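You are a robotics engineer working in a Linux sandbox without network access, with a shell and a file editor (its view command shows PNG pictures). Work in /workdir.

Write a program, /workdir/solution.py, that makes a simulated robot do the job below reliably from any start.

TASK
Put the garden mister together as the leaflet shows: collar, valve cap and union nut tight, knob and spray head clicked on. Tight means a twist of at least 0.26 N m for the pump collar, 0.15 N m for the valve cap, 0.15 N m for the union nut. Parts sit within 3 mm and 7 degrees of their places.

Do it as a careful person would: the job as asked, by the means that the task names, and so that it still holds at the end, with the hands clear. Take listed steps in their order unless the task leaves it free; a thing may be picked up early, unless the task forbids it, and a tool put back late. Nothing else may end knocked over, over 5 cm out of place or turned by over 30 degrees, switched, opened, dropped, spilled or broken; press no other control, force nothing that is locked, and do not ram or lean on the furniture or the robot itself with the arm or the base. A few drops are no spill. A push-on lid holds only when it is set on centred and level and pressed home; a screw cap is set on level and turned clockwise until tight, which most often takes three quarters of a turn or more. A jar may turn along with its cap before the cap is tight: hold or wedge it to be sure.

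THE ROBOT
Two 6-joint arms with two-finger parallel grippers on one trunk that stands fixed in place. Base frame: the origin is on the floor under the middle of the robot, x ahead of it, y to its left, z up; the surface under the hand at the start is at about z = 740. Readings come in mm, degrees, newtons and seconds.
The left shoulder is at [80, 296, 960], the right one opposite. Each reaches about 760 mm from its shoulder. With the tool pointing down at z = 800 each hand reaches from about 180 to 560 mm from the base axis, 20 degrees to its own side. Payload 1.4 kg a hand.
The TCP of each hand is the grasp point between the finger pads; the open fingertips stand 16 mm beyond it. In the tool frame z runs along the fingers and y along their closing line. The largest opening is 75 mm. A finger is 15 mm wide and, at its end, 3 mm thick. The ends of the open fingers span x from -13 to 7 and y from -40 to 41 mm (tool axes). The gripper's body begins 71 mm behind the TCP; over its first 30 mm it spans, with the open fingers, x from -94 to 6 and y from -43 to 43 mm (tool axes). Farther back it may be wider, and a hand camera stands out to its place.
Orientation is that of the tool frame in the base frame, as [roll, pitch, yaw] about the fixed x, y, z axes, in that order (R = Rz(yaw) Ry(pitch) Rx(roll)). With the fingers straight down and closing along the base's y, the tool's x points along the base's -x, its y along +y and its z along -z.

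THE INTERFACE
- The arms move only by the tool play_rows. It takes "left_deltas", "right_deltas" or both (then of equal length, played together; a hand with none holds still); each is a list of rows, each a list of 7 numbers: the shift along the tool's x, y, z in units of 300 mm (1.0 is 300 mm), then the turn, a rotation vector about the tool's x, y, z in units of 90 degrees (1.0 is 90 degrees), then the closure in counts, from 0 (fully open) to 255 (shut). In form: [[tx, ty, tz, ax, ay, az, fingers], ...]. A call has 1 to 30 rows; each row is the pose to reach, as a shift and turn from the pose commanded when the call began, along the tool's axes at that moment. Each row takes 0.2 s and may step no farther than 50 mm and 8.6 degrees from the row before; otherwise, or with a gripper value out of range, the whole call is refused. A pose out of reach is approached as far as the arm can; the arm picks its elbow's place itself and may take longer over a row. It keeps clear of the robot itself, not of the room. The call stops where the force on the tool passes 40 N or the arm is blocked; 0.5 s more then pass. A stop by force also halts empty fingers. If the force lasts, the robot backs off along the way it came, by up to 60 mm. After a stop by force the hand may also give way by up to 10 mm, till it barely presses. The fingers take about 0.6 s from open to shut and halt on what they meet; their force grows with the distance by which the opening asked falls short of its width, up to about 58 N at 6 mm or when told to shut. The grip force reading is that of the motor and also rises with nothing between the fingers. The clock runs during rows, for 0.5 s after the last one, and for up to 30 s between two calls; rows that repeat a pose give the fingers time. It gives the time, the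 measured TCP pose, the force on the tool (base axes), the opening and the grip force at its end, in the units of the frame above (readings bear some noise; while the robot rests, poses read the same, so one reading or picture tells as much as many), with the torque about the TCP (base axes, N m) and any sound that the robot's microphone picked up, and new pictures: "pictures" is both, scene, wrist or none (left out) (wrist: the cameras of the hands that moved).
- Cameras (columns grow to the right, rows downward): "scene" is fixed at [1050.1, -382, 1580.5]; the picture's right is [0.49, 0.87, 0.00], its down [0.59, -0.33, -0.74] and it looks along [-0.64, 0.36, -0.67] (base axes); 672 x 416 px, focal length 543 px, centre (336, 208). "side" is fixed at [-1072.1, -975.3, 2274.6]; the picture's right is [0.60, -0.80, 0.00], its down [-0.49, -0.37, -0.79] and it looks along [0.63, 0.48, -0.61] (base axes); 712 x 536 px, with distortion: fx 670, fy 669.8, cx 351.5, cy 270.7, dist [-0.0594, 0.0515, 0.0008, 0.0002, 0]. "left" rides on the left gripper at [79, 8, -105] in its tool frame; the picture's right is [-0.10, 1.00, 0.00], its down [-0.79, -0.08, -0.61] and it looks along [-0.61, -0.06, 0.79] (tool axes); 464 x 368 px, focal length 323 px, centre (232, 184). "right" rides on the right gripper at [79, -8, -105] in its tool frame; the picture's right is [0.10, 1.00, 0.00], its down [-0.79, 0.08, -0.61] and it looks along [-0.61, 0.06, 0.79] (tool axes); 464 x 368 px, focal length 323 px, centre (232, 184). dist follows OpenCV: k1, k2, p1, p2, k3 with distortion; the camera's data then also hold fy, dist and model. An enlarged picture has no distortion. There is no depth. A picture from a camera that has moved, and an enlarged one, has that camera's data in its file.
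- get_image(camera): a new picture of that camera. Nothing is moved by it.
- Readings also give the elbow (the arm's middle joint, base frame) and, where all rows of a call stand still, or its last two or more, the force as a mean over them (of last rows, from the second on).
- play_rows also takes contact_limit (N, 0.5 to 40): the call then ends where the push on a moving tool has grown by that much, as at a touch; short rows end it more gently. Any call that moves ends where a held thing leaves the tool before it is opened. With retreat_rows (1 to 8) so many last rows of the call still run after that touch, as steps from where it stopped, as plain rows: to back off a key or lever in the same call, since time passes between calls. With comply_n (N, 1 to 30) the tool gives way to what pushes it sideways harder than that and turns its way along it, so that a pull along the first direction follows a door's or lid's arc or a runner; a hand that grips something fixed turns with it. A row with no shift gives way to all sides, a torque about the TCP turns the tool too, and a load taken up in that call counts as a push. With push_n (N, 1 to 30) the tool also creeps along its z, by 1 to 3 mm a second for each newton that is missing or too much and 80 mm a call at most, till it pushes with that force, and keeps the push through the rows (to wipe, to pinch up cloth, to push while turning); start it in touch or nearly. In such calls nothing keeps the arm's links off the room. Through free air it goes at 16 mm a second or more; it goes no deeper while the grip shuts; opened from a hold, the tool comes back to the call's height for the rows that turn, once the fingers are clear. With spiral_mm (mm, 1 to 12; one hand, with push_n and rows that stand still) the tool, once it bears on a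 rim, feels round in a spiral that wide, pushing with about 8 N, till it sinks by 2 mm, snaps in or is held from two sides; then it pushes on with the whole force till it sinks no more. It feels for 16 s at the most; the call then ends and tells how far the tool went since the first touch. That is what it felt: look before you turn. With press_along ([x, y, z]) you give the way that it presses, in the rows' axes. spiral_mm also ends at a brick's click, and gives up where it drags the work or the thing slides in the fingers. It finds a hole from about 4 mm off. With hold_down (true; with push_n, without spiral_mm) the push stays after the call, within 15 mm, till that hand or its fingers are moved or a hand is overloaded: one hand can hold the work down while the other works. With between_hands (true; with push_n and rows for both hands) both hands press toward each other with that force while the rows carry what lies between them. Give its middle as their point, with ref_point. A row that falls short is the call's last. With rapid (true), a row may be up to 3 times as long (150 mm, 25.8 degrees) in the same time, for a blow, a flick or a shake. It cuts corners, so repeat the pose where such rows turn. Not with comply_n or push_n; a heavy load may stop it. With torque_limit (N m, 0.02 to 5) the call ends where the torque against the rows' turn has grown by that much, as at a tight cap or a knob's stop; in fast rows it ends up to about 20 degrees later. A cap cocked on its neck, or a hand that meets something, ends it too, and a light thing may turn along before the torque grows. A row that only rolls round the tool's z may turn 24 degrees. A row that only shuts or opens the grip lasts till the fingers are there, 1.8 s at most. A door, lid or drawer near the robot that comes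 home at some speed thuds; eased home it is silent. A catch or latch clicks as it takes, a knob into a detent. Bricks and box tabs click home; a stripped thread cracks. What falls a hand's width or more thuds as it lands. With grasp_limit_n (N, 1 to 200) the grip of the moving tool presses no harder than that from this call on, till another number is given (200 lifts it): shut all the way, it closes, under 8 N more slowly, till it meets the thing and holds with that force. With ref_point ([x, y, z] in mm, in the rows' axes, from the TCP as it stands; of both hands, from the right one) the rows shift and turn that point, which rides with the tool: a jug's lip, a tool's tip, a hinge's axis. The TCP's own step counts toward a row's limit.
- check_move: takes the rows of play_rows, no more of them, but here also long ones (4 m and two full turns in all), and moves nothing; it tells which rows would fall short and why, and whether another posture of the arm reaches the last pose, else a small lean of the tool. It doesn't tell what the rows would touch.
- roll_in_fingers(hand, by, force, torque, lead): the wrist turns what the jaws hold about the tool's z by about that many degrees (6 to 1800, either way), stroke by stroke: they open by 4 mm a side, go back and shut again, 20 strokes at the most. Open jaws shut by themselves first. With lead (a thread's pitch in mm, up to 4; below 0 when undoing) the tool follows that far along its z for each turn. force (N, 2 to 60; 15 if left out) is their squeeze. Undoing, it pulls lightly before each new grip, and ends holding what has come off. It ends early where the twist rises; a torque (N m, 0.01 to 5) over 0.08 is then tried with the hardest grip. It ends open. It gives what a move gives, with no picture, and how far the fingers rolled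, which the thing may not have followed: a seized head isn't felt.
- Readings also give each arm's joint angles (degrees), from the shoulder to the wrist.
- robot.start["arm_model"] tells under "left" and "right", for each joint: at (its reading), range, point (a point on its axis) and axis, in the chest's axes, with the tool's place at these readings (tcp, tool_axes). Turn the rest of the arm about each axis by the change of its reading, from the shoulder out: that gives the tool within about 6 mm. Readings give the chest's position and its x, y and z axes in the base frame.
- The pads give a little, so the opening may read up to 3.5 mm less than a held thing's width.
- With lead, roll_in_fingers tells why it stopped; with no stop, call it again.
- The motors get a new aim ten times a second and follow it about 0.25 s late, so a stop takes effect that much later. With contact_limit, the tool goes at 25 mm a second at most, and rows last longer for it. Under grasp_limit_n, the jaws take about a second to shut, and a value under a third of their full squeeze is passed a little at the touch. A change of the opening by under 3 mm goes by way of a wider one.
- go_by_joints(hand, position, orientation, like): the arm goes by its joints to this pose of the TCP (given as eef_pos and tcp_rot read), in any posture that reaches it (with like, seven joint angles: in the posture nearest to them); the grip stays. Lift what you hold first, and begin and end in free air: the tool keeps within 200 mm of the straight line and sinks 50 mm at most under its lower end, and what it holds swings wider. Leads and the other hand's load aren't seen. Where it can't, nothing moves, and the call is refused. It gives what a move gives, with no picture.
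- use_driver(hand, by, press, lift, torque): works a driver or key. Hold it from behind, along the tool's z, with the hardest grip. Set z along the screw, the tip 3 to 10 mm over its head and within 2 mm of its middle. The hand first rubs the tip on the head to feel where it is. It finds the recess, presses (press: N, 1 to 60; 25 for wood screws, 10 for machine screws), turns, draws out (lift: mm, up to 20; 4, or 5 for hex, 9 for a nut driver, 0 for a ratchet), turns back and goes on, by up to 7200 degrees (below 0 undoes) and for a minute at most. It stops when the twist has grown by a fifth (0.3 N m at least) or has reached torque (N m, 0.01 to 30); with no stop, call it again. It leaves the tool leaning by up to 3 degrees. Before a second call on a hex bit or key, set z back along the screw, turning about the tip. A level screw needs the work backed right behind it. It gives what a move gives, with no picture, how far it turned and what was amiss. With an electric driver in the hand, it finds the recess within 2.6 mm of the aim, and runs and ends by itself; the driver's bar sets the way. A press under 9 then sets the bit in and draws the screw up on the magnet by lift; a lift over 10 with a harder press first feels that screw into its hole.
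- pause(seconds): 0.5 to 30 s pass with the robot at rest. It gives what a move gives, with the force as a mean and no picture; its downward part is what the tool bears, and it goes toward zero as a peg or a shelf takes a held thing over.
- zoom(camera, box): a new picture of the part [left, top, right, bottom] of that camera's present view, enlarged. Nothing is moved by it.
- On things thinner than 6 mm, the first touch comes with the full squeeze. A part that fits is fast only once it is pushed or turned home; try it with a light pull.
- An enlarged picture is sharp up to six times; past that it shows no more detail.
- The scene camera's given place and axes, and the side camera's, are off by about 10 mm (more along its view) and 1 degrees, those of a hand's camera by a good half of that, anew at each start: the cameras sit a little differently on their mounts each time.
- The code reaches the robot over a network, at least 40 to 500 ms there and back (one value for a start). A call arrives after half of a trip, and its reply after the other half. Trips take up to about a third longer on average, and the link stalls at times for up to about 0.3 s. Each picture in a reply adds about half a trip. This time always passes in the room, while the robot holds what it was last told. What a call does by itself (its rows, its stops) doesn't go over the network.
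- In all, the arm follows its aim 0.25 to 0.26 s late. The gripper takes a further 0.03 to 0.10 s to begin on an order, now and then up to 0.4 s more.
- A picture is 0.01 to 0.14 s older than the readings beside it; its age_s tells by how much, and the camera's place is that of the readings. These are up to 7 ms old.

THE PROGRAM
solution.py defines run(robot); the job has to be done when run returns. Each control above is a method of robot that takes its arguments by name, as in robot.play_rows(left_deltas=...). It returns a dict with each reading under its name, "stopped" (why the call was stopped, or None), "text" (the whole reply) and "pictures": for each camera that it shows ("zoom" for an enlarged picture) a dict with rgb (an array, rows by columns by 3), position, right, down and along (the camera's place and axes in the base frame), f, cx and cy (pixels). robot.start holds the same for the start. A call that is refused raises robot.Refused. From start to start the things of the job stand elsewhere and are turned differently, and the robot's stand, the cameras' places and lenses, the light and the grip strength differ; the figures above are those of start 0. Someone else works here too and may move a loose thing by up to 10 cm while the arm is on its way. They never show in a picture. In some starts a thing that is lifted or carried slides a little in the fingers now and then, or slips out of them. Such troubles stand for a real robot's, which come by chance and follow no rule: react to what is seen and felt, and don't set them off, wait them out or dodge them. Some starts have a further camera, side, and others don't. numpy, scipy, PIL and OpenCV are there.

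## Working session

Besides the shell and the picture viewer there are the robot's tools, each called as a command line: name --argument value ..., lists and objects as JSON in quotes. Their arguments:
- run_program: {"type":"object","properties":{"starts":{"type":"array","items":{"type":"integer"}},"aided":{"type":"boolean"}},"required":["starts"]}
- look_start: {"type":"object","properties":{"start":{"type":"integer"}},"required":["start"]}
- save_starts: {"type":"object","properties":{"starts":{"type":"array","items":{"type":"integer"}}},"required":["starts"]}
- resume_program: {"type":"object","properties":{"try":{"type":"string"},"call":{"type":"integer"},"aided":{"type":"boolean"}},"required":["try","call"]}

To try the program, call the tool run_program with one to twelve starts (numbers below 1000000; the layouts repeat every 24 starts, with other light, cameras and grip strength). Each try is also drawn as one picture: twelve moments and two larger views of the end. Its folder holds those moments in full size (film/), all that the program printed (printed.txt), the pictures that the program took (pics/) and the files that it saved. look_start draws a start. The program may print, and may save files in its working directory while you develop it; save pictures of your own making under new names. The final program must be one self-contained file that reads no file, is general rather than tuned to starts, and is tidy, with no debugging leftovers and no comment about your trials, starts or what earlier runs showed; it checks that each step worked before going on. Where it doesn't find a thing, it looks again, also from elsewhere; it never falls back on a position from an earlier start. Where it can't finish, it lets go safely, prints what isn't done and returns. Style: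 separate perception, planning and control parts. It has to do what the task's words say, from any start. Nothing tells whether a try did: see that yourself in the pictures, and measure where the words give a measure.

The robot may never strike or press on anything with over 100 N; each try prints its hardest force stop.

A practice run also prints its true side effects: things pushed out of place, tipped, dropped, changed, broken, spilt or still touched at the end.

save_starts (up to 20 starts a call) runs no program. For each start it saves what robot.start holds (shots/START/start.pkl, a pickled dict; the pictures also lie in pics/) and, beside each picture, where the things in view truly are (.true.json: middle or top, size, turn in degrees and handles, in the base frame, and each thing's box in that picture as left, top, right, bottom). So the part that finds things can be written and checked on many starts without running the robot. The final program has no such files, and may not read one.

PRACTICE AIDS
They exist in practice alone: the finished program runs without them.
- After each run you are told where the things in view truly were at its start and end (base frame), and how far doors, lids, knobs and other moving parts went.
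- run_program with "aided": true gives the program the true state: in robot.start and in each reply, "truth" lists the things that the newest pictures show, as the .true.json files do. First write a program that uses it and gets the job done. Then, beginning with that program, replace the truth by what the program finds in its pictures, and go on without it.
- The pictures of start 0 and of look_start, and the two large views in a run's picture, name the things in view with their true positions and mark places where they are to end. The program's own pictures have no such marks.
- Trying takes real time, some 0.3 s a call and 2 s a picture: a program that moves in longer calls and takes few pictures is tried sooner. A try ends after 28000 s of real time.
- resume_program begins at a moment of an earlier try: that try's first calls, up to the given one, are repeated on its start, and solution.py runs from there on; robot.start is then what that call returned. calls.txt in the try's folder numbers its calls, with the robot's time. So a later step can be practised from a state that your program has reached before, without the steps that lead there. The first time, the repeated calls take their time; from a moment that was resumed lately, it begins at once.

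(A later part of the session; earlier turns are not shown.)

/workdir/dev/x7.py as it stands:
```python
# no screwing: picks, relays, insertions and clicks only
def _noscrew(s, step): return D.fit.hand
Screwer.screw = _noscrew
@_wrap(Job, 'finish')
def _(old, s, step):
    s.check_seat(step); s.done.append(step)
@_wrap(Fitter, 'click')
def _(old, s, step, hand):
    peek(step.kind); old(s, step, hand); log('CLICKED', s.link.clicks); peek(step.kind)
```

```bash
cd /workdir && wc -l src/*.py dev/h.py dev/x7.py && cat build.sh && cat tmp/s.sh
```

```text
   124 src/a_geometry.py
   259 src/b_parts.py
   143 src/c_arm.py
   241 src/d_vision.py
   161 src/e_detect.py
   274 src/f_scene.py
   129 src/g_room.py
   134 src/h_grasp.py
   175 src/i_carry.py
   182 src/k_control.py
   222 src/l_look.py
   164 src/m_skills.py
   158 src/n_screw.py
   136 src/p_job.py
   123 dev/h.py
     9 dev/x7.py
  2634 total
#!/bin/bash
# usage: build.sh [dev files appended]
cd /workdir; cat src/*.py > lib.py; cat lib.py "$@" > solution.py; python3 -m py_compile solution.py
#!/bin/bash
# usage: s.sh RUNNO pattern [maxlines per start] [width]
for d in /workdir/runs/$1_*; do echo "# $(basename $d)"; grep -E "$2" $d/log.txt | sed 's/np.float64//g; s/garden mister //; s/  */ /g' | cut -c1-${4:-130} | tail -${3:-12}; done | head -c 9000
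```

```bash
cd /workdir && cat src/a_*.py src/b_*.py
```

```text
"""Assembles the garden mister with two arms and their hand cameras.

Lengths are in mm and angles in radians unless a name says otherwise. A pose is a 4 x 4 matrix.
The file runs from models (parts, arms) over perception and planning to control and the job itself.
"""
from dataclasses import dataclass, field, replace
from functools import cached_property, lru_cache

import cv2
import numpy as np
from scipy.linalg import block_diag
from scipy.spatial import ConvexHull, cKDTree
from scipy.spatial.transform import Rotation

# ======================================================================================
# Geometry
# ======================================================================================

DEG = np.pi / 180
UP = np.array([0.0, 0.0, 1.0])
HANDS = ("left", "right")
TABLE_Z = 740.0
TRAY_Z = 744.0


class Trouble(Exception):
    """A step did not work out."""


def unit(v):
    return v / np.linalg.norm(v, axis=-1, keepdims=True)


def wrap(angle):
    return (angle + np.pi) % (2 * np.pi) - np.pi


def bearing(v):
    return np.arctan2(v[..., 1], v[..., 0])


def heading(angle):
    return np.stack([np.cos(angle), np.sin(angle), np.zeros_like(angle)], -1)


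def rotation(vector):
    return Rotation.from_rotvec(vector).as_matrix()


def rotation_vector(matrix):
    return Rotation.from_matrix(matrix).as_rotvec()


def about(axis, angle):
    """Rotation matrices about coordinate axis 0, 1 or 2, for any array of angles."""
    angle = np.asarray(angle, float)
    i, j = (axis + 1) % 3, (axis + 2) % 3
    out = np.zeros(angle.shape + (3, 3))
    out[..., axis, axis] = 1
    out[..., i, i] = out[..., j, j] = np.cos(angle)
    out[..., j, i] = np.sin(angle)
    out[..., i, j] = -np.sin(angle)
    return out


def pose(position=(0, 0, 0), rot=np.eye(3)):
    position = np.asarray(position, float)
    out = np.zeros(np.broadcast_shapes(position.shape[:-1], rot.shape[:-2]) + (4, 4))
    out[..., :3, :3], out[..., :3, 3], out[..., 3, 3] = rot, position, 1
    return out


def invert(T):
    return np.linalg.inv(T)


def apply(T, points):
    """Points (..., n, 3) or one point (3,), carried by the pose or poses T."""
    points = np.asarray(points, float)
    if points.ndim == 1:
        return T[..., :3, :3] @ points + T[..., :3, 3]
    return points @ np.swapaxes(T[..., :3, :3], -1, -2) + T[..., None, :3, 3]


def shifted(T, shift):
    return pose(shift) @ T


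def turned(T, vector, centre):
    """T turned by a rotation vector about a point, both in the base frame."""
    R = rotation(vector)
    return pose(centre - R @ centre, R) @ T


def levelled(T, like, point):
    """T tipped about one of its points till it leans as another pose does."""
    return turned(T, np.cross(T[:3, :3] @ like[2, :3], UP), apply(T, point))


def blend(A, B, fractions):
    """Poses on the straight way from A to B."""
    t = np.asarray(fractions, float)[:, None]
    turn = rotation_vector(A[:3, :3].T @ B[:3, :3])
    return pose(A[:3, 3] + t * (B[:3, 3] - A[:3, 3]), A[:3, :3] @ rotation(t * turn))


def distance(A, B):
    """Shift and turn between two poses."""
    return np.linalg.norm(A[:3, 3] - B[:3, 3]), np.linalg.norm(rotation_vector(A[:3, :3].T @ B[:3, :3]))


def box(xs, ys, zs):
    return np.array([(x, y, z) for x in xs for y in ys for z in zs], float)


def thinned(points, cell):
    return points[np.unique(np.round(points / cell), axis=0, return_index=True)[1]]


def hand_rotation(yaw, tilt):
    """Tool axes with the camera's side facing away from `yaw` and the fingers tilted towards it."""
    return about(2, yaw) @ about(1, -np.asarray(tilt, float)) @ np.diag([-1.0, 1.0, -1.0])


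# ======================================================================================
# Models of the parts
# ======================================================================================


class Lathe:
    """A solid of revolution about z, given by its profile of (radius, height), the outside running upwards."""

    def __init__(self, *profile, open_ends=False):
        self.profile = np.array(profile, float)
        closed = np.allclose(self.profile[0], self.profile[-1])
        self.rims = self.profile[1:-1] if open_ends else self.profile[:-1] if closed else self.profile

    def blocks(self, eye, points, margin=0.25):
        """Whether the solid lies between the eye and each point."""
        d = unit(eye - points)
        (x, y, z), (dx, dy, dz) = points.T[:, :, None], d.T[:, :, None]
        (r0, z0), (r1, z1) = self.profile[:-1].T, self.profile[1:].T
        with np.errstate(all="ignore"):
            t = (z0 - z) / dz
            r = np.hypot(x + t * dx, y + t * dy)
            hit = (z0 == z1) & (t > margin) & ((r - r0) * (r - r1) < 0)
            slope = (r1 - r0) / (z1 - z0)
            r = r0 + slope * (z - z0)
            a, b = dx ** 2 + dy ** 2 - (slope * dz) ** 2, x * dx + y * dy - r * slope * dz
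            root = np.sqrt(b * b - a * (x ** 2 + y ** 2 - r ** 2))
            for t in ((-b - root) / a, (-b + root) / a):
                hit |= (root > margin * abs(a)) & (t > margin) & ((z + t * dz - z0) * (z + t * dz - z1) <= 0)
        return hit.any(1)

    def edges(self, eye, step):
        """Points and tangents along the rims and the contour lines."""
        found = []
        for r, z in self.rims[self.rims[:, 0] > 0.5]:
            count = int(np.clip(2 * np.pi * r / step, 10, 90))
            angle = bearing(eye) + (np.arange(count) + 0.5) * 2 * np.pi / count
            found.append((r * heading(angle) + z * UP, heading(angle + np.pi / 2)))
        for (r0, z0), (r1, z1) in zip(self.profile[:-1], self.profile[1:]):
            if z1 - z0 > 2.4:
                cosine = (r0 - (r1 - r0) * (z0 - eye[2]) / (z1 - z0)) / (np.hypot(*eye[:2]) + 1e-6)
                for side in (-1, 1) if abs(cosine) < 1 else ():
                    out = heading(bearing(eye) + side * np.arccos(cosine))
                    found += Wire([r0 * out + z0 * UP, r1 * out + z1 * UP]).edges(eye, step)
        return found

    def surface(self, step):
        rings = [a + t * (b - a) for a, b in zip(self.profile[:-1], self.profile[1:])
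                 for t in np.arange(0, 1, min(1, step / np.linalg.norm(b - a)))]
        return np.concatenate([r * heading(np.arange(0, 2 * np.pi, step / max(r, 4))) + z * UP for r, z in rings])


class Wire:
    """A line through corner points that shows as an edge and hides nothing."""

    def __init__(self, corners):
        self.corners = np.array(corners, float)

    def blocks(self, eye, points):
        return np.zeros(len(points), bool)

    def edges(self, eye, step):
        found = []
        for a, b in zip(self.corners[:-1], self.corners[1:]):
            count = int(np.clip(np.linalg.norm(b - a) / step, 1, 45))
            found.append((a + (np.arange(count)[:, None] + 0.5) / count * (b - a), np.tile(unit(b - a), (count, 1))))
        return found


class Block:
    """The convex hull of some points, which hides things but shows no edges."""

    def __init__(self, corners, margin=0.0):
        hull = ConvexHull(corners)
        self.planes = np.unique(hull.equations.round(5), axis=0) - [0, 0, 0, margin]
        self.triangles = hull.points[hull.simplices]

    def blocks(self, eye, points):
        start = points @ self.planes[:, :3].T + self.planes[:, 3]
        rate = (eye - points) @ self.planes[:, :3].T + 1e-9
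        enter = np.where(rate < 0, -start / rate, 0).max(1)
        return enter < np.where(rate > 0, -start / rate, 1).min(1)

    def edges(self, eye, step):
        return []

    def surface(self, step):
        u, v = np.meshgrid(*[np.linspace(0, 1, int(np.ptp(self.triangles, axis=1).max() / step) + 2)] * 2)
        return (np.stack([1 - u, u * v, u * (1 - v)], -1).reshape(-1, 3) @ self.triangles).reshape(-1, 3)


@dataclass
class Body:
    """Shapes, each with its pose in the body, at a pose in the base frame."""

    pieces: list
    pose: np.ndarray

    def blocks(self, eye, points):
        hit = np.zeros(len(points), bool)
        for shape, seat in self.pieces:
            local = invert(self.pose @ seat)
            hit |= shape.blocks(apply(local, eye), apply(local, points))
        return hit

    def about(self, point):
        """The same body with its origin at a point."""
        return Body([(shape, pose(-point) @ self.pose @ seat) for shape, seat in self.pieces], pose(point))

    def outline(self, eye, step):
        """Points and tangents of the edges that the body itself does not hide from the eye."""
        points, tangents = [], []
        for shape, seat in self.pieces:
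            T = self.pose @ seat
            for p, t in shape.edges(apply(invert(T), eye), step):
                points.append(apply(T, p))
                tangents.append(t @ T[:3, :3].T)
        points, tangents = np.concatenate(points), np.concatenate(tangents)
        seen = ~self.blocks(eye, points)
        return points[seen], tangents[seen]


@dataclass(eq=False)
class Kind:
    """What a part looks like. Its origin is on its axis at its foot.

    `colours` are rings (radius, height, colour) on the round main shape. A part that is not round has `extras`,
    further shapes with their poses, and `marks`, coloured points (x, y, z, colour) that tell how it is turned.
    `clarity` is the share of the model's edges that truly show.
    """

    name: str
    shape: Lathe
    colours: list
    extras: list = field(default_factory=list)
    marks: list = field(default_factory=list)
    clarity: float = 1.0

    @property
    def radius(self):
        return self.shape.profile[:, 0].max()

    @property
    def height(self):
        return self.shape.profile[:, 1].max()

    @property
    def centre(self):
        return (self.shape.profile[:, 1].min() + self.height) / 2 * UP

    @cached_property
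    def cloud(self):
        """Points all over the part's surface."""
        points = np.concatenate([apply(seat, shape.surface(5)) for shape, seat in self.body(pose()).pieces])
        return thinned(points, 9 if np.ptp(points[:, 0]) > 150 else 4.5)

    def body(self, T):
        return Body([(self.shape, pose())] + self.extras, T)


def threaded_port(outer, bore, top):
    return Lathe((outer, 117), (outer, TANK_TOP), (outer, top - 0.85), (outer - 0.85, top), (bore + 1.1, top),
                 (bore, top - 1.1), (bore, 110), open_ends=True)


TANK_TOP, VALVE, NECK, OUTLET = 118.0, 67.0, 0.0, -67.0
PORTS = {VALVE: threaded_port(10.9, 6.66, 133.8), NECK: threaded_port(25.8, 20.05, 142), OUTLET: threaded_port(10.9, 4.37, 133.8)}
TANK_HULL = [(sx * x, sy * y, z) for sx in (-1, 1) for sy in (-1, 1) for z, inset in ((0, 0), (106, 0), (TANK_TOP - 0.5, 12))
             for x, y in ((98 - inset, 30), (92 - inset, 50 - inset), (70, 58 - inset))]
NOZZLE = Lathe((5.95, 10), (5.95, 24), (6.45, 24), (6.45, 30), (2.4, 36), (0, 36), open_ends=True)
NOZZLE_MIDDLE = np.array([23, 0, 20.7])

TANK = Kind("tank", PORTS[NECK], [(23, 142, "white"), (25.8, 131, "white")],
            [(PORTS[x], pose([x, 0, 0])) for x in (VALVE, OUTLET)]
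            + [(Block(TANK_HULL), pose()), (Block(box((-147, -98), (-8, 8), (18, 103))), pose())],
            [(x, y, TANK_TOP, "white") for x in (-82, -42, 42, 82) for y in (-28, 28)]
            + [(x, 0, z, "green") for x, z in ((-110, 98), (-120, 98), (-130, 96), (-139, 82), (-139, 65))])
PIN = Kind("valve pin", Lathe((0, 0), (6.45, 0), (6.45, 6.4), (2.95, 6.4), (2.95, 36.8), (2, 37.8), (0, 37.8)),
           [(6.45, 3, "red"), (4.7, 6.4, "red"), (2.95, 18, "red"), (2.95, 30, "red")])
SPRING = Kind("valve spring", Lathe((4.65, 0), (5.95, 0), (5.95, 19.3), (4.65, 19.3), (4.65, 0)),
              [(5.95, 5, "steel"), (5.95, 14, "steel"), (5.3, 19.3, "steel")], clarity=0.75)
CAP = Kind("valve cap", Lathe((11.5, 0), (14.55, 0), (14.55, 19.9), (13.5, 21), (3.65, 21), (3.65, 18), (11.5, 18), (11.5, 0)),
           [(14.55, 10, "red"), (7, 21, "red"), (11.5, 21, "red")])
TUBE = Kind("dip tube", Lathe((0, 0), (4.1, 0), (4.1, 108), (9.55, 108), (9.55, 116.1), (4.3, 116.1), (4.3, 110), (0, 110)),
            [(4.1, z, "white") for z in (45, 65, 85)] + [(7.2, 116.1, "white")])
RISER = Kind("riser pipe", Lathe((0, 0), (3.7, 0), (3.7, 5.5), (9.5, 5.5), (9.5, 8.4), (4.47, 8.4), (4.47, 72.2), (3.28, 73.4),
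                                 (0, 73.4)),
             [(7.2, 8.4, "brass")] + [(4.47, z, "brass") for z in (25, 45, 65)])
NUT = Kind("union nut", Lathe((11.5, 0), (14.55, 0), (14.55, 23.85), (13.5, 24.9), (5.1, 24.9), (5.1, 22), (11.5, 22), (11.5, 0)),
           [(14.55, 12, "black"), (8, 24.9, "black"), (11.5, 24.9, "black")])
SEAL = Kind("neck seal", Lathe((18.5, 0), (19.7, 0), (19.7, 3.6), (25.45, 3.6), (25.45, 8.8), (19.6, 8.8), (18.5, 7.7), (18.5, 0)),
            [(22.3, 8.8, "black"), (25.45, 6, "black")], clarity=0.85)
BARREL = Kind("pump barrel", Lathe((0, 0), (18.07, 0), (18.07, 91.5), (25.5, 91.5), (25.5, 99.15), (16.8, 99.15), (15.33, 97.7),
                                   (15.33, 5), (0, 5)),
              [(18.07, 25, "white"), (18.07, 60, "white"), (21, 99.15, "white")])
PLUNGER = Kind("pump plunger", Lathe((0, 0), (13.9, 0), (14.9, 1), (14.9, 12.85), (6, 12.85), (6, 133.5), (4.5, 135), (0, 135)),
               [(10.5, 12.85, "black")] + [(6, z, "white") for z in (40, 80, 120)])
BUSH = Kind("guide bush", Lathe((6.35, 0), (15, 0), (15, 7.2), (20, 7.2), (20, 9.8), (11, 9.8), (11, 22), (10, 23), (6.35, 23),
                                (6.35, 0)),
            [(15.5, 9.8, "orange"), (11, 16, "orange"), (8.3, 23, "orange")])
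COLLAR = Kind("pump collar", Lathe((26.5, 0), (29.75, 0), (29.75, 27.7), (28.05, 29.4), (11.7, 29.4), (11.7, 26.8), (26.5, 26.8),
                                   (26.5, 0)),
              [(29.75, 14, "black"), (16, 29.4, "black"), (24, 29.4, "black")])
HEAD = Kind("spray head", Lathe((4.6, 0), (10.95, 0), (10.95, 26.65), (8, 29.7), (0, 29.7)),
            [(10.95, 8, "green"), (10.95, 20, "green"), (5, 29.7, "green")],
            [(NOZZLE, pose([0, 0, 20.7], about(1, np.pi / 2)))],
            [(x, 0, 20.7, colour) for x, colour in ((16, "green"), (20, "green"), (27, "brass"), (31, "brass"))])
KNOB = Kind("pump knob", Lathe((6.2, 0), (11, 0), (11, 17.55), (19.95, 17.55), (19.95, 26), (16.45, 29.55), (0, 29.55)),
            [(19.95, 22, "green"), (6, 29.55, "green"), (14, 29.55, "green")])
KINDS = (TANK, PIN, SPRING, CAP, TUBE, RISER, NUT, SEAL, BARREL, PLUNGER, BUSH, COLLAR, HEAD, KNOB)


@dataclass(eq=False)
class Step:
    """A line of the leaflet. Heights of a part are those of its foot above the table."""

    kind: Kind
    port: float        # where along the tank it goes
    seat: float        # its height when home
    low: float         # how near its foot the fingers reach
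    width: float       # its width there
    squeeze: float     # N
    gates: tuple       # the heights at which it has to find its way into or over something
    rest: float = 0    # how far above its seat it comes to rest before it is screwed or clicked on
    twist: float = 0   # N m at which it counts as tight, if it is screwed on
    wall: float = 0    # the radius of its wall, if it is so soft that it has to be taken by that

    @property
    def pitch(self):
        """How far a screwed part sinks per radian."""
        return self.rest / THREAD_TURN

    @property
    def set_on(self):
        """How far above its seat it is let go."""
        return self.rest if self.twist else 0

    def place(self, above_seat=0.0):
        """Its pose on the tank."""
        return pose([self.port, 0, self.seat + above_seat], about(2, -np.pi / 2))


THREAD_TURN = 915 * DEG  # from resting on the thread to tight
STEPS = (
    Step(PIN, VALVE, 116, 26, 5.9, 20, (133.8,)),
    Step(SPRING, VALVE, 122.6, 11, 11.9, 12, (153.8, 133.8)),
    Step(CAP, VALVE, 125.9, 7, 28.5, 25, (136,), 5.1, 0.15),
    Step(TUBE, OUTLET, 25.8, 109, 19, 25, (133.8,)),
    Step(RISER, OUTLET, 136.6, 45, 8.9, 25, (141.9,)),
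    Step(NUT, OUTLET, 125.9, 9, 28.5, 25, (210, 135), 5.1, 0.15),
    Step(SEAL, NECK, 138.4, 4, 7, 12, (142,), wall=22),
    Step(BARREL, NECK, 55.4, 91, 50, 25, (147.2,)),
    Step(PLUNGER, NECK, 59.5, 108, 12, 25, (154.8,)),
    Step(BUSH, NECK, 147.6, 12.5, 22, 20, (194.5, 154.6)),
    Step(COLLAR, NECK, 131.3, 11, 58.5, 30, (154.8,), 7.8, 0.26),
    Step(HEAD, OUTLET, 197, 12, 22, 40, (210,), 3),
    Step(KNOB, NECK, 179, 18, 40, 40, (194.5,), 3),
)
```

```bash
cd /workdir && cat src/c_*.py src/d_*.py
```

```text
# ======================================================================================
# Model of the arms and hands
# ======================================================================================

SHOULDER_OFFSET, UPPER_ARM, FOREARM, WRIST_LINK = 20.0, 264.0, 252.24, 74.0
ELBOW_STRAIGHT = 13.8 * DEG
WRIST_IN_TOOL = np.array([-44.02, 0.0, -166.25])
JOINT_LOW = np.array([-100, -70, 26, -86, -75, -114]) * DEG
JOINT_HIGH = np.array([100, 112, 168, 86, 75, 114]) * DEG
JOINT_STIFFNESS = np.array([250, 300, 230, 12, 11, 9]) * 1e3  # N mm / rad
FULL_OPENING = 75.0
PINCH = np.array([1.0, 0.0, 14.0])  # the point of the tool that the axis of a held part runs through

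# Edges of a finger that its own camera sees against the background, as (x, distance from the pad, z).
FINGER_EDGES = ([(6.5, 2.72, 16), (6.5, 6.8, -7.5)], [(6.5, 0, 16), (-3.5, 0, 16), (-19, 0, 1.1)])
# Convex pieces of a finger, in the same terms.
FINGER_PIECES = (
    [(7, 0, 16.3), (7, 3, 16.3), (-4, 0, 16.3), (-4, 3, 16.3), (7, 0, -8), (7, 7.3, -8), (-29, 0, -8), (-29, 7.3, -8)],
    [(7, 0, -8), (7, 7.3, -8), (-29, 0, -8), (-29, 7.3, -8), (7, 0, -46), (7, 26, -46), (-50, 0, -23),
     (-50, 15, -23), (-50, 0, -46), (-50, 26, -46)],
    [(-50, 0, -23), (-50, 15, -23), (-94, 0, -33), (-94, 20, -33), (-50, 0, -46), (-50, 26, -46), (-94, 0, -46),
     (-94, 26, -46)],
    box((-94, 7), (0, 26), (-46, -62)),
)
# Boxes of the rest of the hand: rails, motor and wrist, camera stalk.
HAND_BOXES = (((-94, 7), (-46, 46), (-92, -60)), ((-94, -10), (-34, 34), (-250, -92)), ((-10, 80), (-14, 14), (-128, -112)))
CAMERA_HOUSING = box((-16, 16), (-16, 16), (-32, 1))


def other(hand):
    return HANDS[hand == HANDS[0]]


def outward(hand):
    """The sign of y on that hand's side."""
    return 1.0 if hand == "left" else -1.0


def arm_base(hand):
    return np.array([60.0, 300.0 * outward(hand), 960.0])


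def skeleton(hand, q):
    """Shoulder, elbow and the two ends of the wrist link, (..., 4, 3), for joint angles (..., 6)."""
    upper = q[..., 1]
    fore, link = upper + q[..., 2] - ELBOW_STRAIGHT, q[..., 1:4].sum(-1)
    angles = np.stack([np.full_like(upper, np.pi / 2), upper, fore, link], -1)[..., None]
    directions = np.sin(angles) * heading(q[..., :1]) + np.cos(angles) * UP
    return arm_base(hand) + np.cumsum(directions * [[SHOULDER_OFFSET], [UPPER_ARM], [FOREARM], [WRIST_LINK]], -2)


def forward(hand, q):
    """Tool poses for joint angles (..., 6)."""
    R = about(2, q[..., 0]) @ about(1, q[..., 1:4].sum(-1) - np.pi) @ about(0, q[..., 4]) @ hand_rotation(q[..., 5], 0)
    return pose(skeleton(hand, q)[..., 3, :] - R @ WRIST_IN_TOOL, R)


def inverse(hand, T):
    """Joint angles for tool poses. Out of reach, the elbow comes out straight."""
    wrist = apply(T, WRIST_IN_TOOL) - arm_base(hand)
    swing = bearing(wrist)
    R = about(2, -swing) @ T[..., :3, :3]
    pitch = np.arctan2(R[..., 0, 2], -R[..., 2, 2])
    q5 = np.arcsin(np.clip(R[..., 1, 2], -1, 1))
    rest = about(0, -q5) @ about(1, pitch) @ R
    q6 = np.arctan2(-rest[..., 1, 0], -rest[..., 0, 0])
    out = np.hypot(wrist[..., 0], wrist[..., 1]) - SHOULDER_OFFSET - WRIST_LINK * np.sin(pitch)
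    up = wrist[..., 2] + WRIST_LINK * np.cos(pitch)
    bend = np.arccos(np.clip((out ** 2 + up ** 2 - UPPER_ARM ** 2 - FOREARM ** 2) / (2 * UPPER_ARM * FOREARM), -1, 1))
    upper = np.arctan2(up, out) + np.arctan2(FOREARM * np.sin(bend), UPPER_ARM + FOREARM * np.cos(bend))
    q2, q3 = np.pi / 2 - upper, bend + ELBOW_STRAIGHT
    return np.stack([swing, q2, q3, wrap(np.pi - q2 - q3 - pitch), q5, q6], -1)


def bent(hand, q, force):
    """The aims with which the soft joints, held at q, make the fingers push with a force."""
    pinch = apply(forward(hand, q[..., None, :] + 1e-5 * np.eye(7, 6)), PINCH)
    levers = (pinch[..., :6, :] - pinch[..., 6:, :]) / 1e-5
    return q + (levers * force[..., None, :]).sum(-1) / JOINT_STIFFNESS


def nominal_mount(hand):
    """The hand camera (right, down, along) in the tool frame."""
    s = outward(hand)
    axes = np.array([[-0.098 * s, 0.9952, 0], [-0.7871, -0.0774 * s, -0.612], [-0.6091, -0.06 * s, 0.7908]]).T
    return pose([79.4, 8 * s, -105], Rotation.from_matrix(axes).as_matrix())


def finger_points(points, side, opening):
    points = np.array(points, float)
    points[:, 1] = side * (points[:, 1] + opening / 2)
    return points


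def hand_pieces(hand, opening):
    """Corner points of the convex pieces of a hand, in the tool frame, fingers first."""
    pieces = [finger_points(p, side, opening) for p in FINGER_PIECES for side in (-1, 1)]
    return pieces + [box(*ranges) for ranges in HAND_BOXES] + [apply(nominal_mount(hand), CAMERA_HOUSING)]


class ArmModel:
    """Turns the pose that the motors read into the true one, and back.

    The errors are: six joint zeros, a shift of the base, the seat of the hand (shift, turn) and three sags.
    """

    ERROR_SPREAD = np.r_[np.array([1, 1.2, 1.2, 4, 2, 1.5]) * DEG, 18, 8, 6, [1.5] * 3, [0.4 * DEG] * 3, [0.5 * DEG] * 3]

    USUAL_ERRORS = np.zeros(18)

    def __init__(self, hand):
        self.hand = hand
        self.errors = self.USUAL_ERRORS
        self.mount = nominal_mount(hand)

    @staticmethod
    def _joint_errors(q, errors):
        fore = np.sin(q[..., 1] + q[..., 2] - ELBOW_STRAIGHT)
        loads = np.stack([np.sin(q[..., 1]) + 0.7 * fore - 1, fore - 1, np.sin(q[..., 1:4].sum(-1))], -1)
        return errors[:6] + (errors[15:] * loads) @ np.eye(6)[1:4]

    @staticmethod
    def _seat(errors):
        return pose(errors[9:12], rotation(errors[12:15]))

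    def tool(self, q, errors=None):
        """The true tool pose at read joint angles."""
        e = self.errors if errors is None else errors
        return pose(e[6:9]) @ forward(self.hand, q + self._joint_errors(q, e)) @ self._seat(e)

    def joints(self, T):
        """The joint angles to be read when the tool is truly at T."""
        e = self.errors
        true = inverse(self.hand, pose(-e[6:9]) @ T @ invert(self._seat(e)))
        return true - self._joint_errors(true - e[:6], e)

    def slack(self, T):
        """How far the joints stay from their limits at tool poses T; below zero where out of reach."""
        q = self.joints(T)
        miss = np.linalg.norm(self.tool(q)[..., :3, 3] - T[..., :3, 3], axis=-1)
        return np.where(miss < 0.5, np.minimum(q - JOINT_LOW, JOINT_HIGH - q).min(-1), -1.0)


# ======================================================================================
# Perception: fitting a model to the edges of a picture
# ======================================================================================
# A small motion of a body is a twist: three shifts, then three turns about its origin.

PICTURE_SIZE = np.array([464, 368])
EDGE_CONTRAST = 0.05


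def spread(shift, turn, rise=None, spin=None):
    """A covariance of twists; `rise` and `spin` are along and about the vertical."""
    return np.diag(np.square([shift, shift, shift if rise is None else rise, turn, turn, turn if spin is None else spin]))


def moved(T, twist):
    return pose(T[:3, 3] + twist[:3], rotation(twist[3:]) @ T[:3, :3])


def twist_between(A, B):
    return np.concatenate([B[..., :3, 3] - A[..., :3, 3],
                           rotation_vector(B[..., :3, :3] @ np.swapaxes(A[..., :3, :3], -1, -2))], -1)


def carry(source, goal):
    """The matrix that turns a twist about one point into the same motion as a twist about another."""
    out = np.eye(6)
    out[:3, 3:] = np.cross(np.eye(3), goal - source).T
    return out


def saturate(contrast, level=EDGE_CONTRAST):
    return contrast ** 2 / (contrast ** 2 + level ** 2)


def camera_pose(picture):
    axes = np.column_stack([picture[k] for k in ("right", "down", "along")])
    return pose(picture["position"], Rotation.from_matrix(axes).as_matrix())


class View:
    """A hand camera's picture, with the camera's best known pose and the bodies that may hide things in it."""

    def __init__(self, picture, hand, joints, camera, screens=()):
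        self.hand, self.joints, self.camera, self.screens = hand, joints, camera, list(screens)
        self.f, self.centre = picture["f"], np.array([picture["cx"], picture["cy"]]) - 0.5
        self.picture = picture
        self.image = cv2.GaussianBlur(np.asarray(picture["rgb"], np.float32), (0, 0), 0.7)
        self.size = np.array(self.image.shape[1::-1])

    @property
    def eye(self):
        return self.camera[:3, 3]

    def move_to(self, camera):
        """Corrects the camera's pose; the hands in the picture go along."""
        change = camera @ invert(self.camera)
        self.camera, self.screens = camera, [Body(body.pieces, change @ body.pose) for body in self.screens]

    def local(self, points):
        return (points - self.eye) @ self.camera[:3, :3]

    def project(self, points):
        local = self.local(points)
        return self.centre + self.f * local[..., :2] / np.maximum(local[..., 2:], 1.0)

    def rays(self, pixels):
        flat = (pixels - self.centre) / self.f
        return np.concatenate([flat, np.ones_like(flat[..., :1])], -1) @ self.camera[:3, :3].T

    def frames(self, pixels, margin=3):
        return ((pixels > margin) & (pixels < self.size - 1 - margin)).all(-1)

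    def shows(self, points, screens=()):
        seen = self.frames(self.project(points))
        for body in [*self.screens, *screens]:
            if seen.any():
                seen[seen] = ~body.blocks(self.eye, points[seen])
        return seen

    def pixel_motion(self, points, origin):
        """How the pixels of points move with a twist about the origin: (n, 2, 6)."""
        local, axes = self.local(points), self.camera[:3, :3].T
        shift = self.f / local[:, 2, None, None] * (axes[:2] - (local[:, :2] / local[:, 2:])[:, :, None] * axes[2])
        return np.concatenate([shift, np.cross((points - origin)[:, None], shift)], -1)

    def edges_across(self, pixels, normals, reach, count=4):
        """The offsets and strengths of the strongest edges along each normal."""
        steps = np.arange(-int(reach) - 2, int(reach) + 3.0)
        lines = pixels[:, None] + steps[:, None] * normals[:, None]
        along = normals[:, None, ::-1] * [1, -1]
        values = np.mean([cv2.remap(self.image, (lines + k * along).astype(np.float32), None, cv2.INTER_LINEAR,
                                    borderMode=cv2.BORDER_REPLICATE) for k in (-1.5, 0, 1.5)], 0)
        change = (values[:, 2:] - values[:, :-2]) / 2
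        slope = np.linalg.norm(change, axis=-1)
        before, here, after = slope[:, :-2], slope[:, 1:-1], slope[:, 2:]
        peak = (here > before) & (here >= after)
        offsets = steps[2:-2] + peak * 0.5 * (before - after) / np.minimum(before - 2 * here + after, -1e-6)
        strengths = peak * saturate(np.linalg.norm(change / (values[:, 1:-1] + 25), axis=-1)[:, 1:-1])
        best = np.argsort(-strengths, 1)[:, :count]
        return np.take_along_axis(offsets, best, 1), np.take_along_axis(strengths, best, 1)

    @cached_property
    def edge_maps(self):
        """For eight directions of the normal: how much of an edge there is at each pixel."""
        gx, gy = (cv2.Sobel(self.image, cv2.CV_32F, *order) / 8 / (self.image + 25) for order in ((1, 0), (0, 1)))
        xx, xy, yy = (gx * gx).sum(-1), (gx * gy).sum(-1), (gy * gy).sum(-1)
        maps = []
        for angle in np.arange(8) * np.pi / 8:
            c, s = float(np.cos(angle)), float(np.sin(angle))
            across = c * c * xx + 2 * c * s * xy + s * s * yy
            maps.append(across / (across + 4 * (xx + yy - across) + EDGE_CONTRAST ** 2))
        return maps

    def widened_edge_maps(self, width):
        kernel = np.ones((int(width) | 1,) * 2, np.uint8)
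        return np.stack([cv2.GaussianBlur(cv2.dilate(m, kernel), (0, 0), 0.35 * width) for m in self.edge_maps])


def direction_bins(tangents):
    return np.round(np.arctan2(tangents[..., 0], -tangents[..., 1]) / (np.pi / 8)).astype(int) % 8


@dataclass
class Sighting:
    """A body's fitted pose, and what the picture alone says about twists from there."""

    view: View
    pose: np.ndarray
    information: np.ndarray
    pull: np.ndarray
    quality: float
    share: float
    points: np.ndarray
    matches: np.ndarray


def visible_outline(view, body, screens, spacing):
    depth = max(view.local(body.pose[:3, 3])[2], 80)
    points, tangents = body.outline(view.eye, spacing * depth / view.f)
    seen = view.shows(points, screens)
    motion = view.pixel_motion(points[seen], body.pose[:3, 3])
    tangents = unit(np.einsum("nij,nj->ni", motion[..., :3], tangents[seen]) + 1e-9)
    return points[seen], tangents, motion, seen.mean()


def coarse_twists(view, body, prior, screens, count=3):
    """The best few twists on a grid over the ways in which the prior lets the outline move most."""
    points, tangents, motion, _ = visible_outline(view, body, screens, 6)
    if len(points) < 12:
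        return [], 0
    keep = np.linspace(0, len(points) - 1, min(len(points), 120)).astype(int)
    points, tangents, motion = points[keep], tangents[keep], motion[keep]
    root = np.linalg.cholesky(prior)
    across = np.einsum("ni,nij->nj", tangents[:, ::-1] * [1, -1], motion) @ root
    _, sizes, modes = np.linalg.svd(across / np.sqrt(len(points)), full_matrices=False)
    step = 1.5
    while np.prod(2 * np.floor(3 * sizes / step) + 1) > 12000:
        step *= 1.2
    axes = [np.arange(-np.floor(3 * s / step), np.floor(3 * s / step) + 1) * step / max(s, 1e-6) for s in sizes]
    grid = np.stack(np.meshgrid(*axes), -1).reshape(-1, 6)
    grid = grid[(grid ** 2).sum(1) < 13]
    twists = grid @ modes @ root.T
    origin = body.pose[:3, 3]
    places = view.project(apply(pose(origin + twists[:, :3], rotation(twists[:, 3:])), points - origin))
    places = np.clip(places + 0.5, 0, view.size - 1).astype(int)
    scores = view.widened_edge_maps(1.6 * step)[direction_bins(tangents), places[..., 1], places[..., 0]].mean(1)
    scores -= 0.005 * (grid ** 2).sum(1)
    found = []
    while len(found) < count and scores.max() > 0:
        best = scores.argmax()
        found.append(twists[best])
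        scores[np.linalg.norm((grid - grid[best]) * sizes, axis=1) < 2.1 * step] = 0
    return found, step


def refine(view, body, prior, screens, twist, blur):
    """Draws the outline onto the edges near it, with ever less tolerance."""
    stiffness = invert(prior)
    for tolerance in np.geomspace(max(blur, 1.5), 0.8, 5):
        T = moved(body.pose, twist)
        points, tangents, motion, share = visible_outline(view, Body(body.pieces, T), screens, 4)
        if len(points) < 15:
            return None
        normals = tangents[:, ::-1] * [1, -1]
        offsets, strengths = view.edges_across(view.project(points), normals, 3 * tolerance + 1)
        J, change = np.einsum("ni,nij->nj", normals, motion), np.zeros(6)
        for _ in range(3):
            match = strengths * np.exp(-0.5 * ((offsets - (J @ change)[:, None]) / tolerance) ** 2)
            weights = match / (match.sum(1, keepdims=True) + 0.3) / tolerance ** 2 / max(3, len(J) / 40)
            information, pull = (J.T * weights.sum(1)) @ J, J.T @ (weights * offsets).sum(1)
            change = np.linalg.solve(information + stiffness, pull - stiffness @ twist)
        twist = twist + change
    quality = match.max(1).mean() - 0.004 * twist @ stiffness @ twist
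    return Sighting(view, moved(body.pose, twist), information, pull - information @ change, quality, share, points, match.max(1))


def sight(view, body, prior, screens=()):
    """Finds a body near its expected pose; `prior` is the covariance of its twist from there."""
    twists, step = coarse_twists(view, body, prior, screens)
    found = [refine(view, body, prior, screens, twist, 1.3 * step) for twist in twists]
    return max(filter(None, found), key=lambda s: s.quality, default=None)


def convincing(seen, kind):
    """Whether a sighting is good. Of the mister, each port in view has to fit, though its black parts show faintly."""
    if not seen or kind is not TANK:
        return bool(seen) and seen.quality > 0.45 * kind.clarity and seen.share > 0.2
    along = apply(invert(seen.pose), seen.points)[:, 0]
    ports = [matches.mean() for port in PORTS if len(matches := seen.matches[abs(along - port) < 33]) > 20]
    return seen.quality > 0.36 and len(ports) > 1 and min(ports) > 0.27


@lru_cache(maxsize=200)
def hand_blocks(hand, opening):
    return [(Block(piece, 0.8), pose()) for piece in hand_pieces(hand, opening)[:-2]]


def hand_body(hand, opening, T):
    return Body(hand_blocks(hand, round(2 * opening) / 2), T)


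def fuse(T, prior, sightings):
    """The pose and its covariance, from an expected pose and sightings of it."""
    covariance = invert(invert(prior) + sum(s.information for s in sightings))
    return moved(T, covariance @ sum(s.information @ twist_between(T, s.pose) + s.pull for s in sightings)), covariance


def fit_mount(views, opening):
    """The camera's pose on the hand, from views of the open fingers whose camera is given in the tool frame."""
    lever = carry(views[0].eye, np.zeros(3))
    prior = lever @ spread(6, 0.5 * DEG) @ lever.T
    edges = [(Wire(finger_points(edge, side, opening)), pose()) for edge in FINGER_EDGES for side in (-1, 1)]
    best = []
    for guess in filter(None, [sight(view, Body(edges, pose()), prior) for view in views]):
        found = [refine(view, Body(edges, guess.pose), spread(1, 0.3 * DEG), (), np.zeros(6), 2) for view in views]
        best = max(best, [s for s in found if s and s.quality > 0.5], key=lambda ss: sum(s.quality for s in ss))
    if len(best) < 2:
        raise Trouble("the fingers do not show in the hand's camera")
    return invert(fuse(pose(), prior, best)[0]) @ views[0].camera
```

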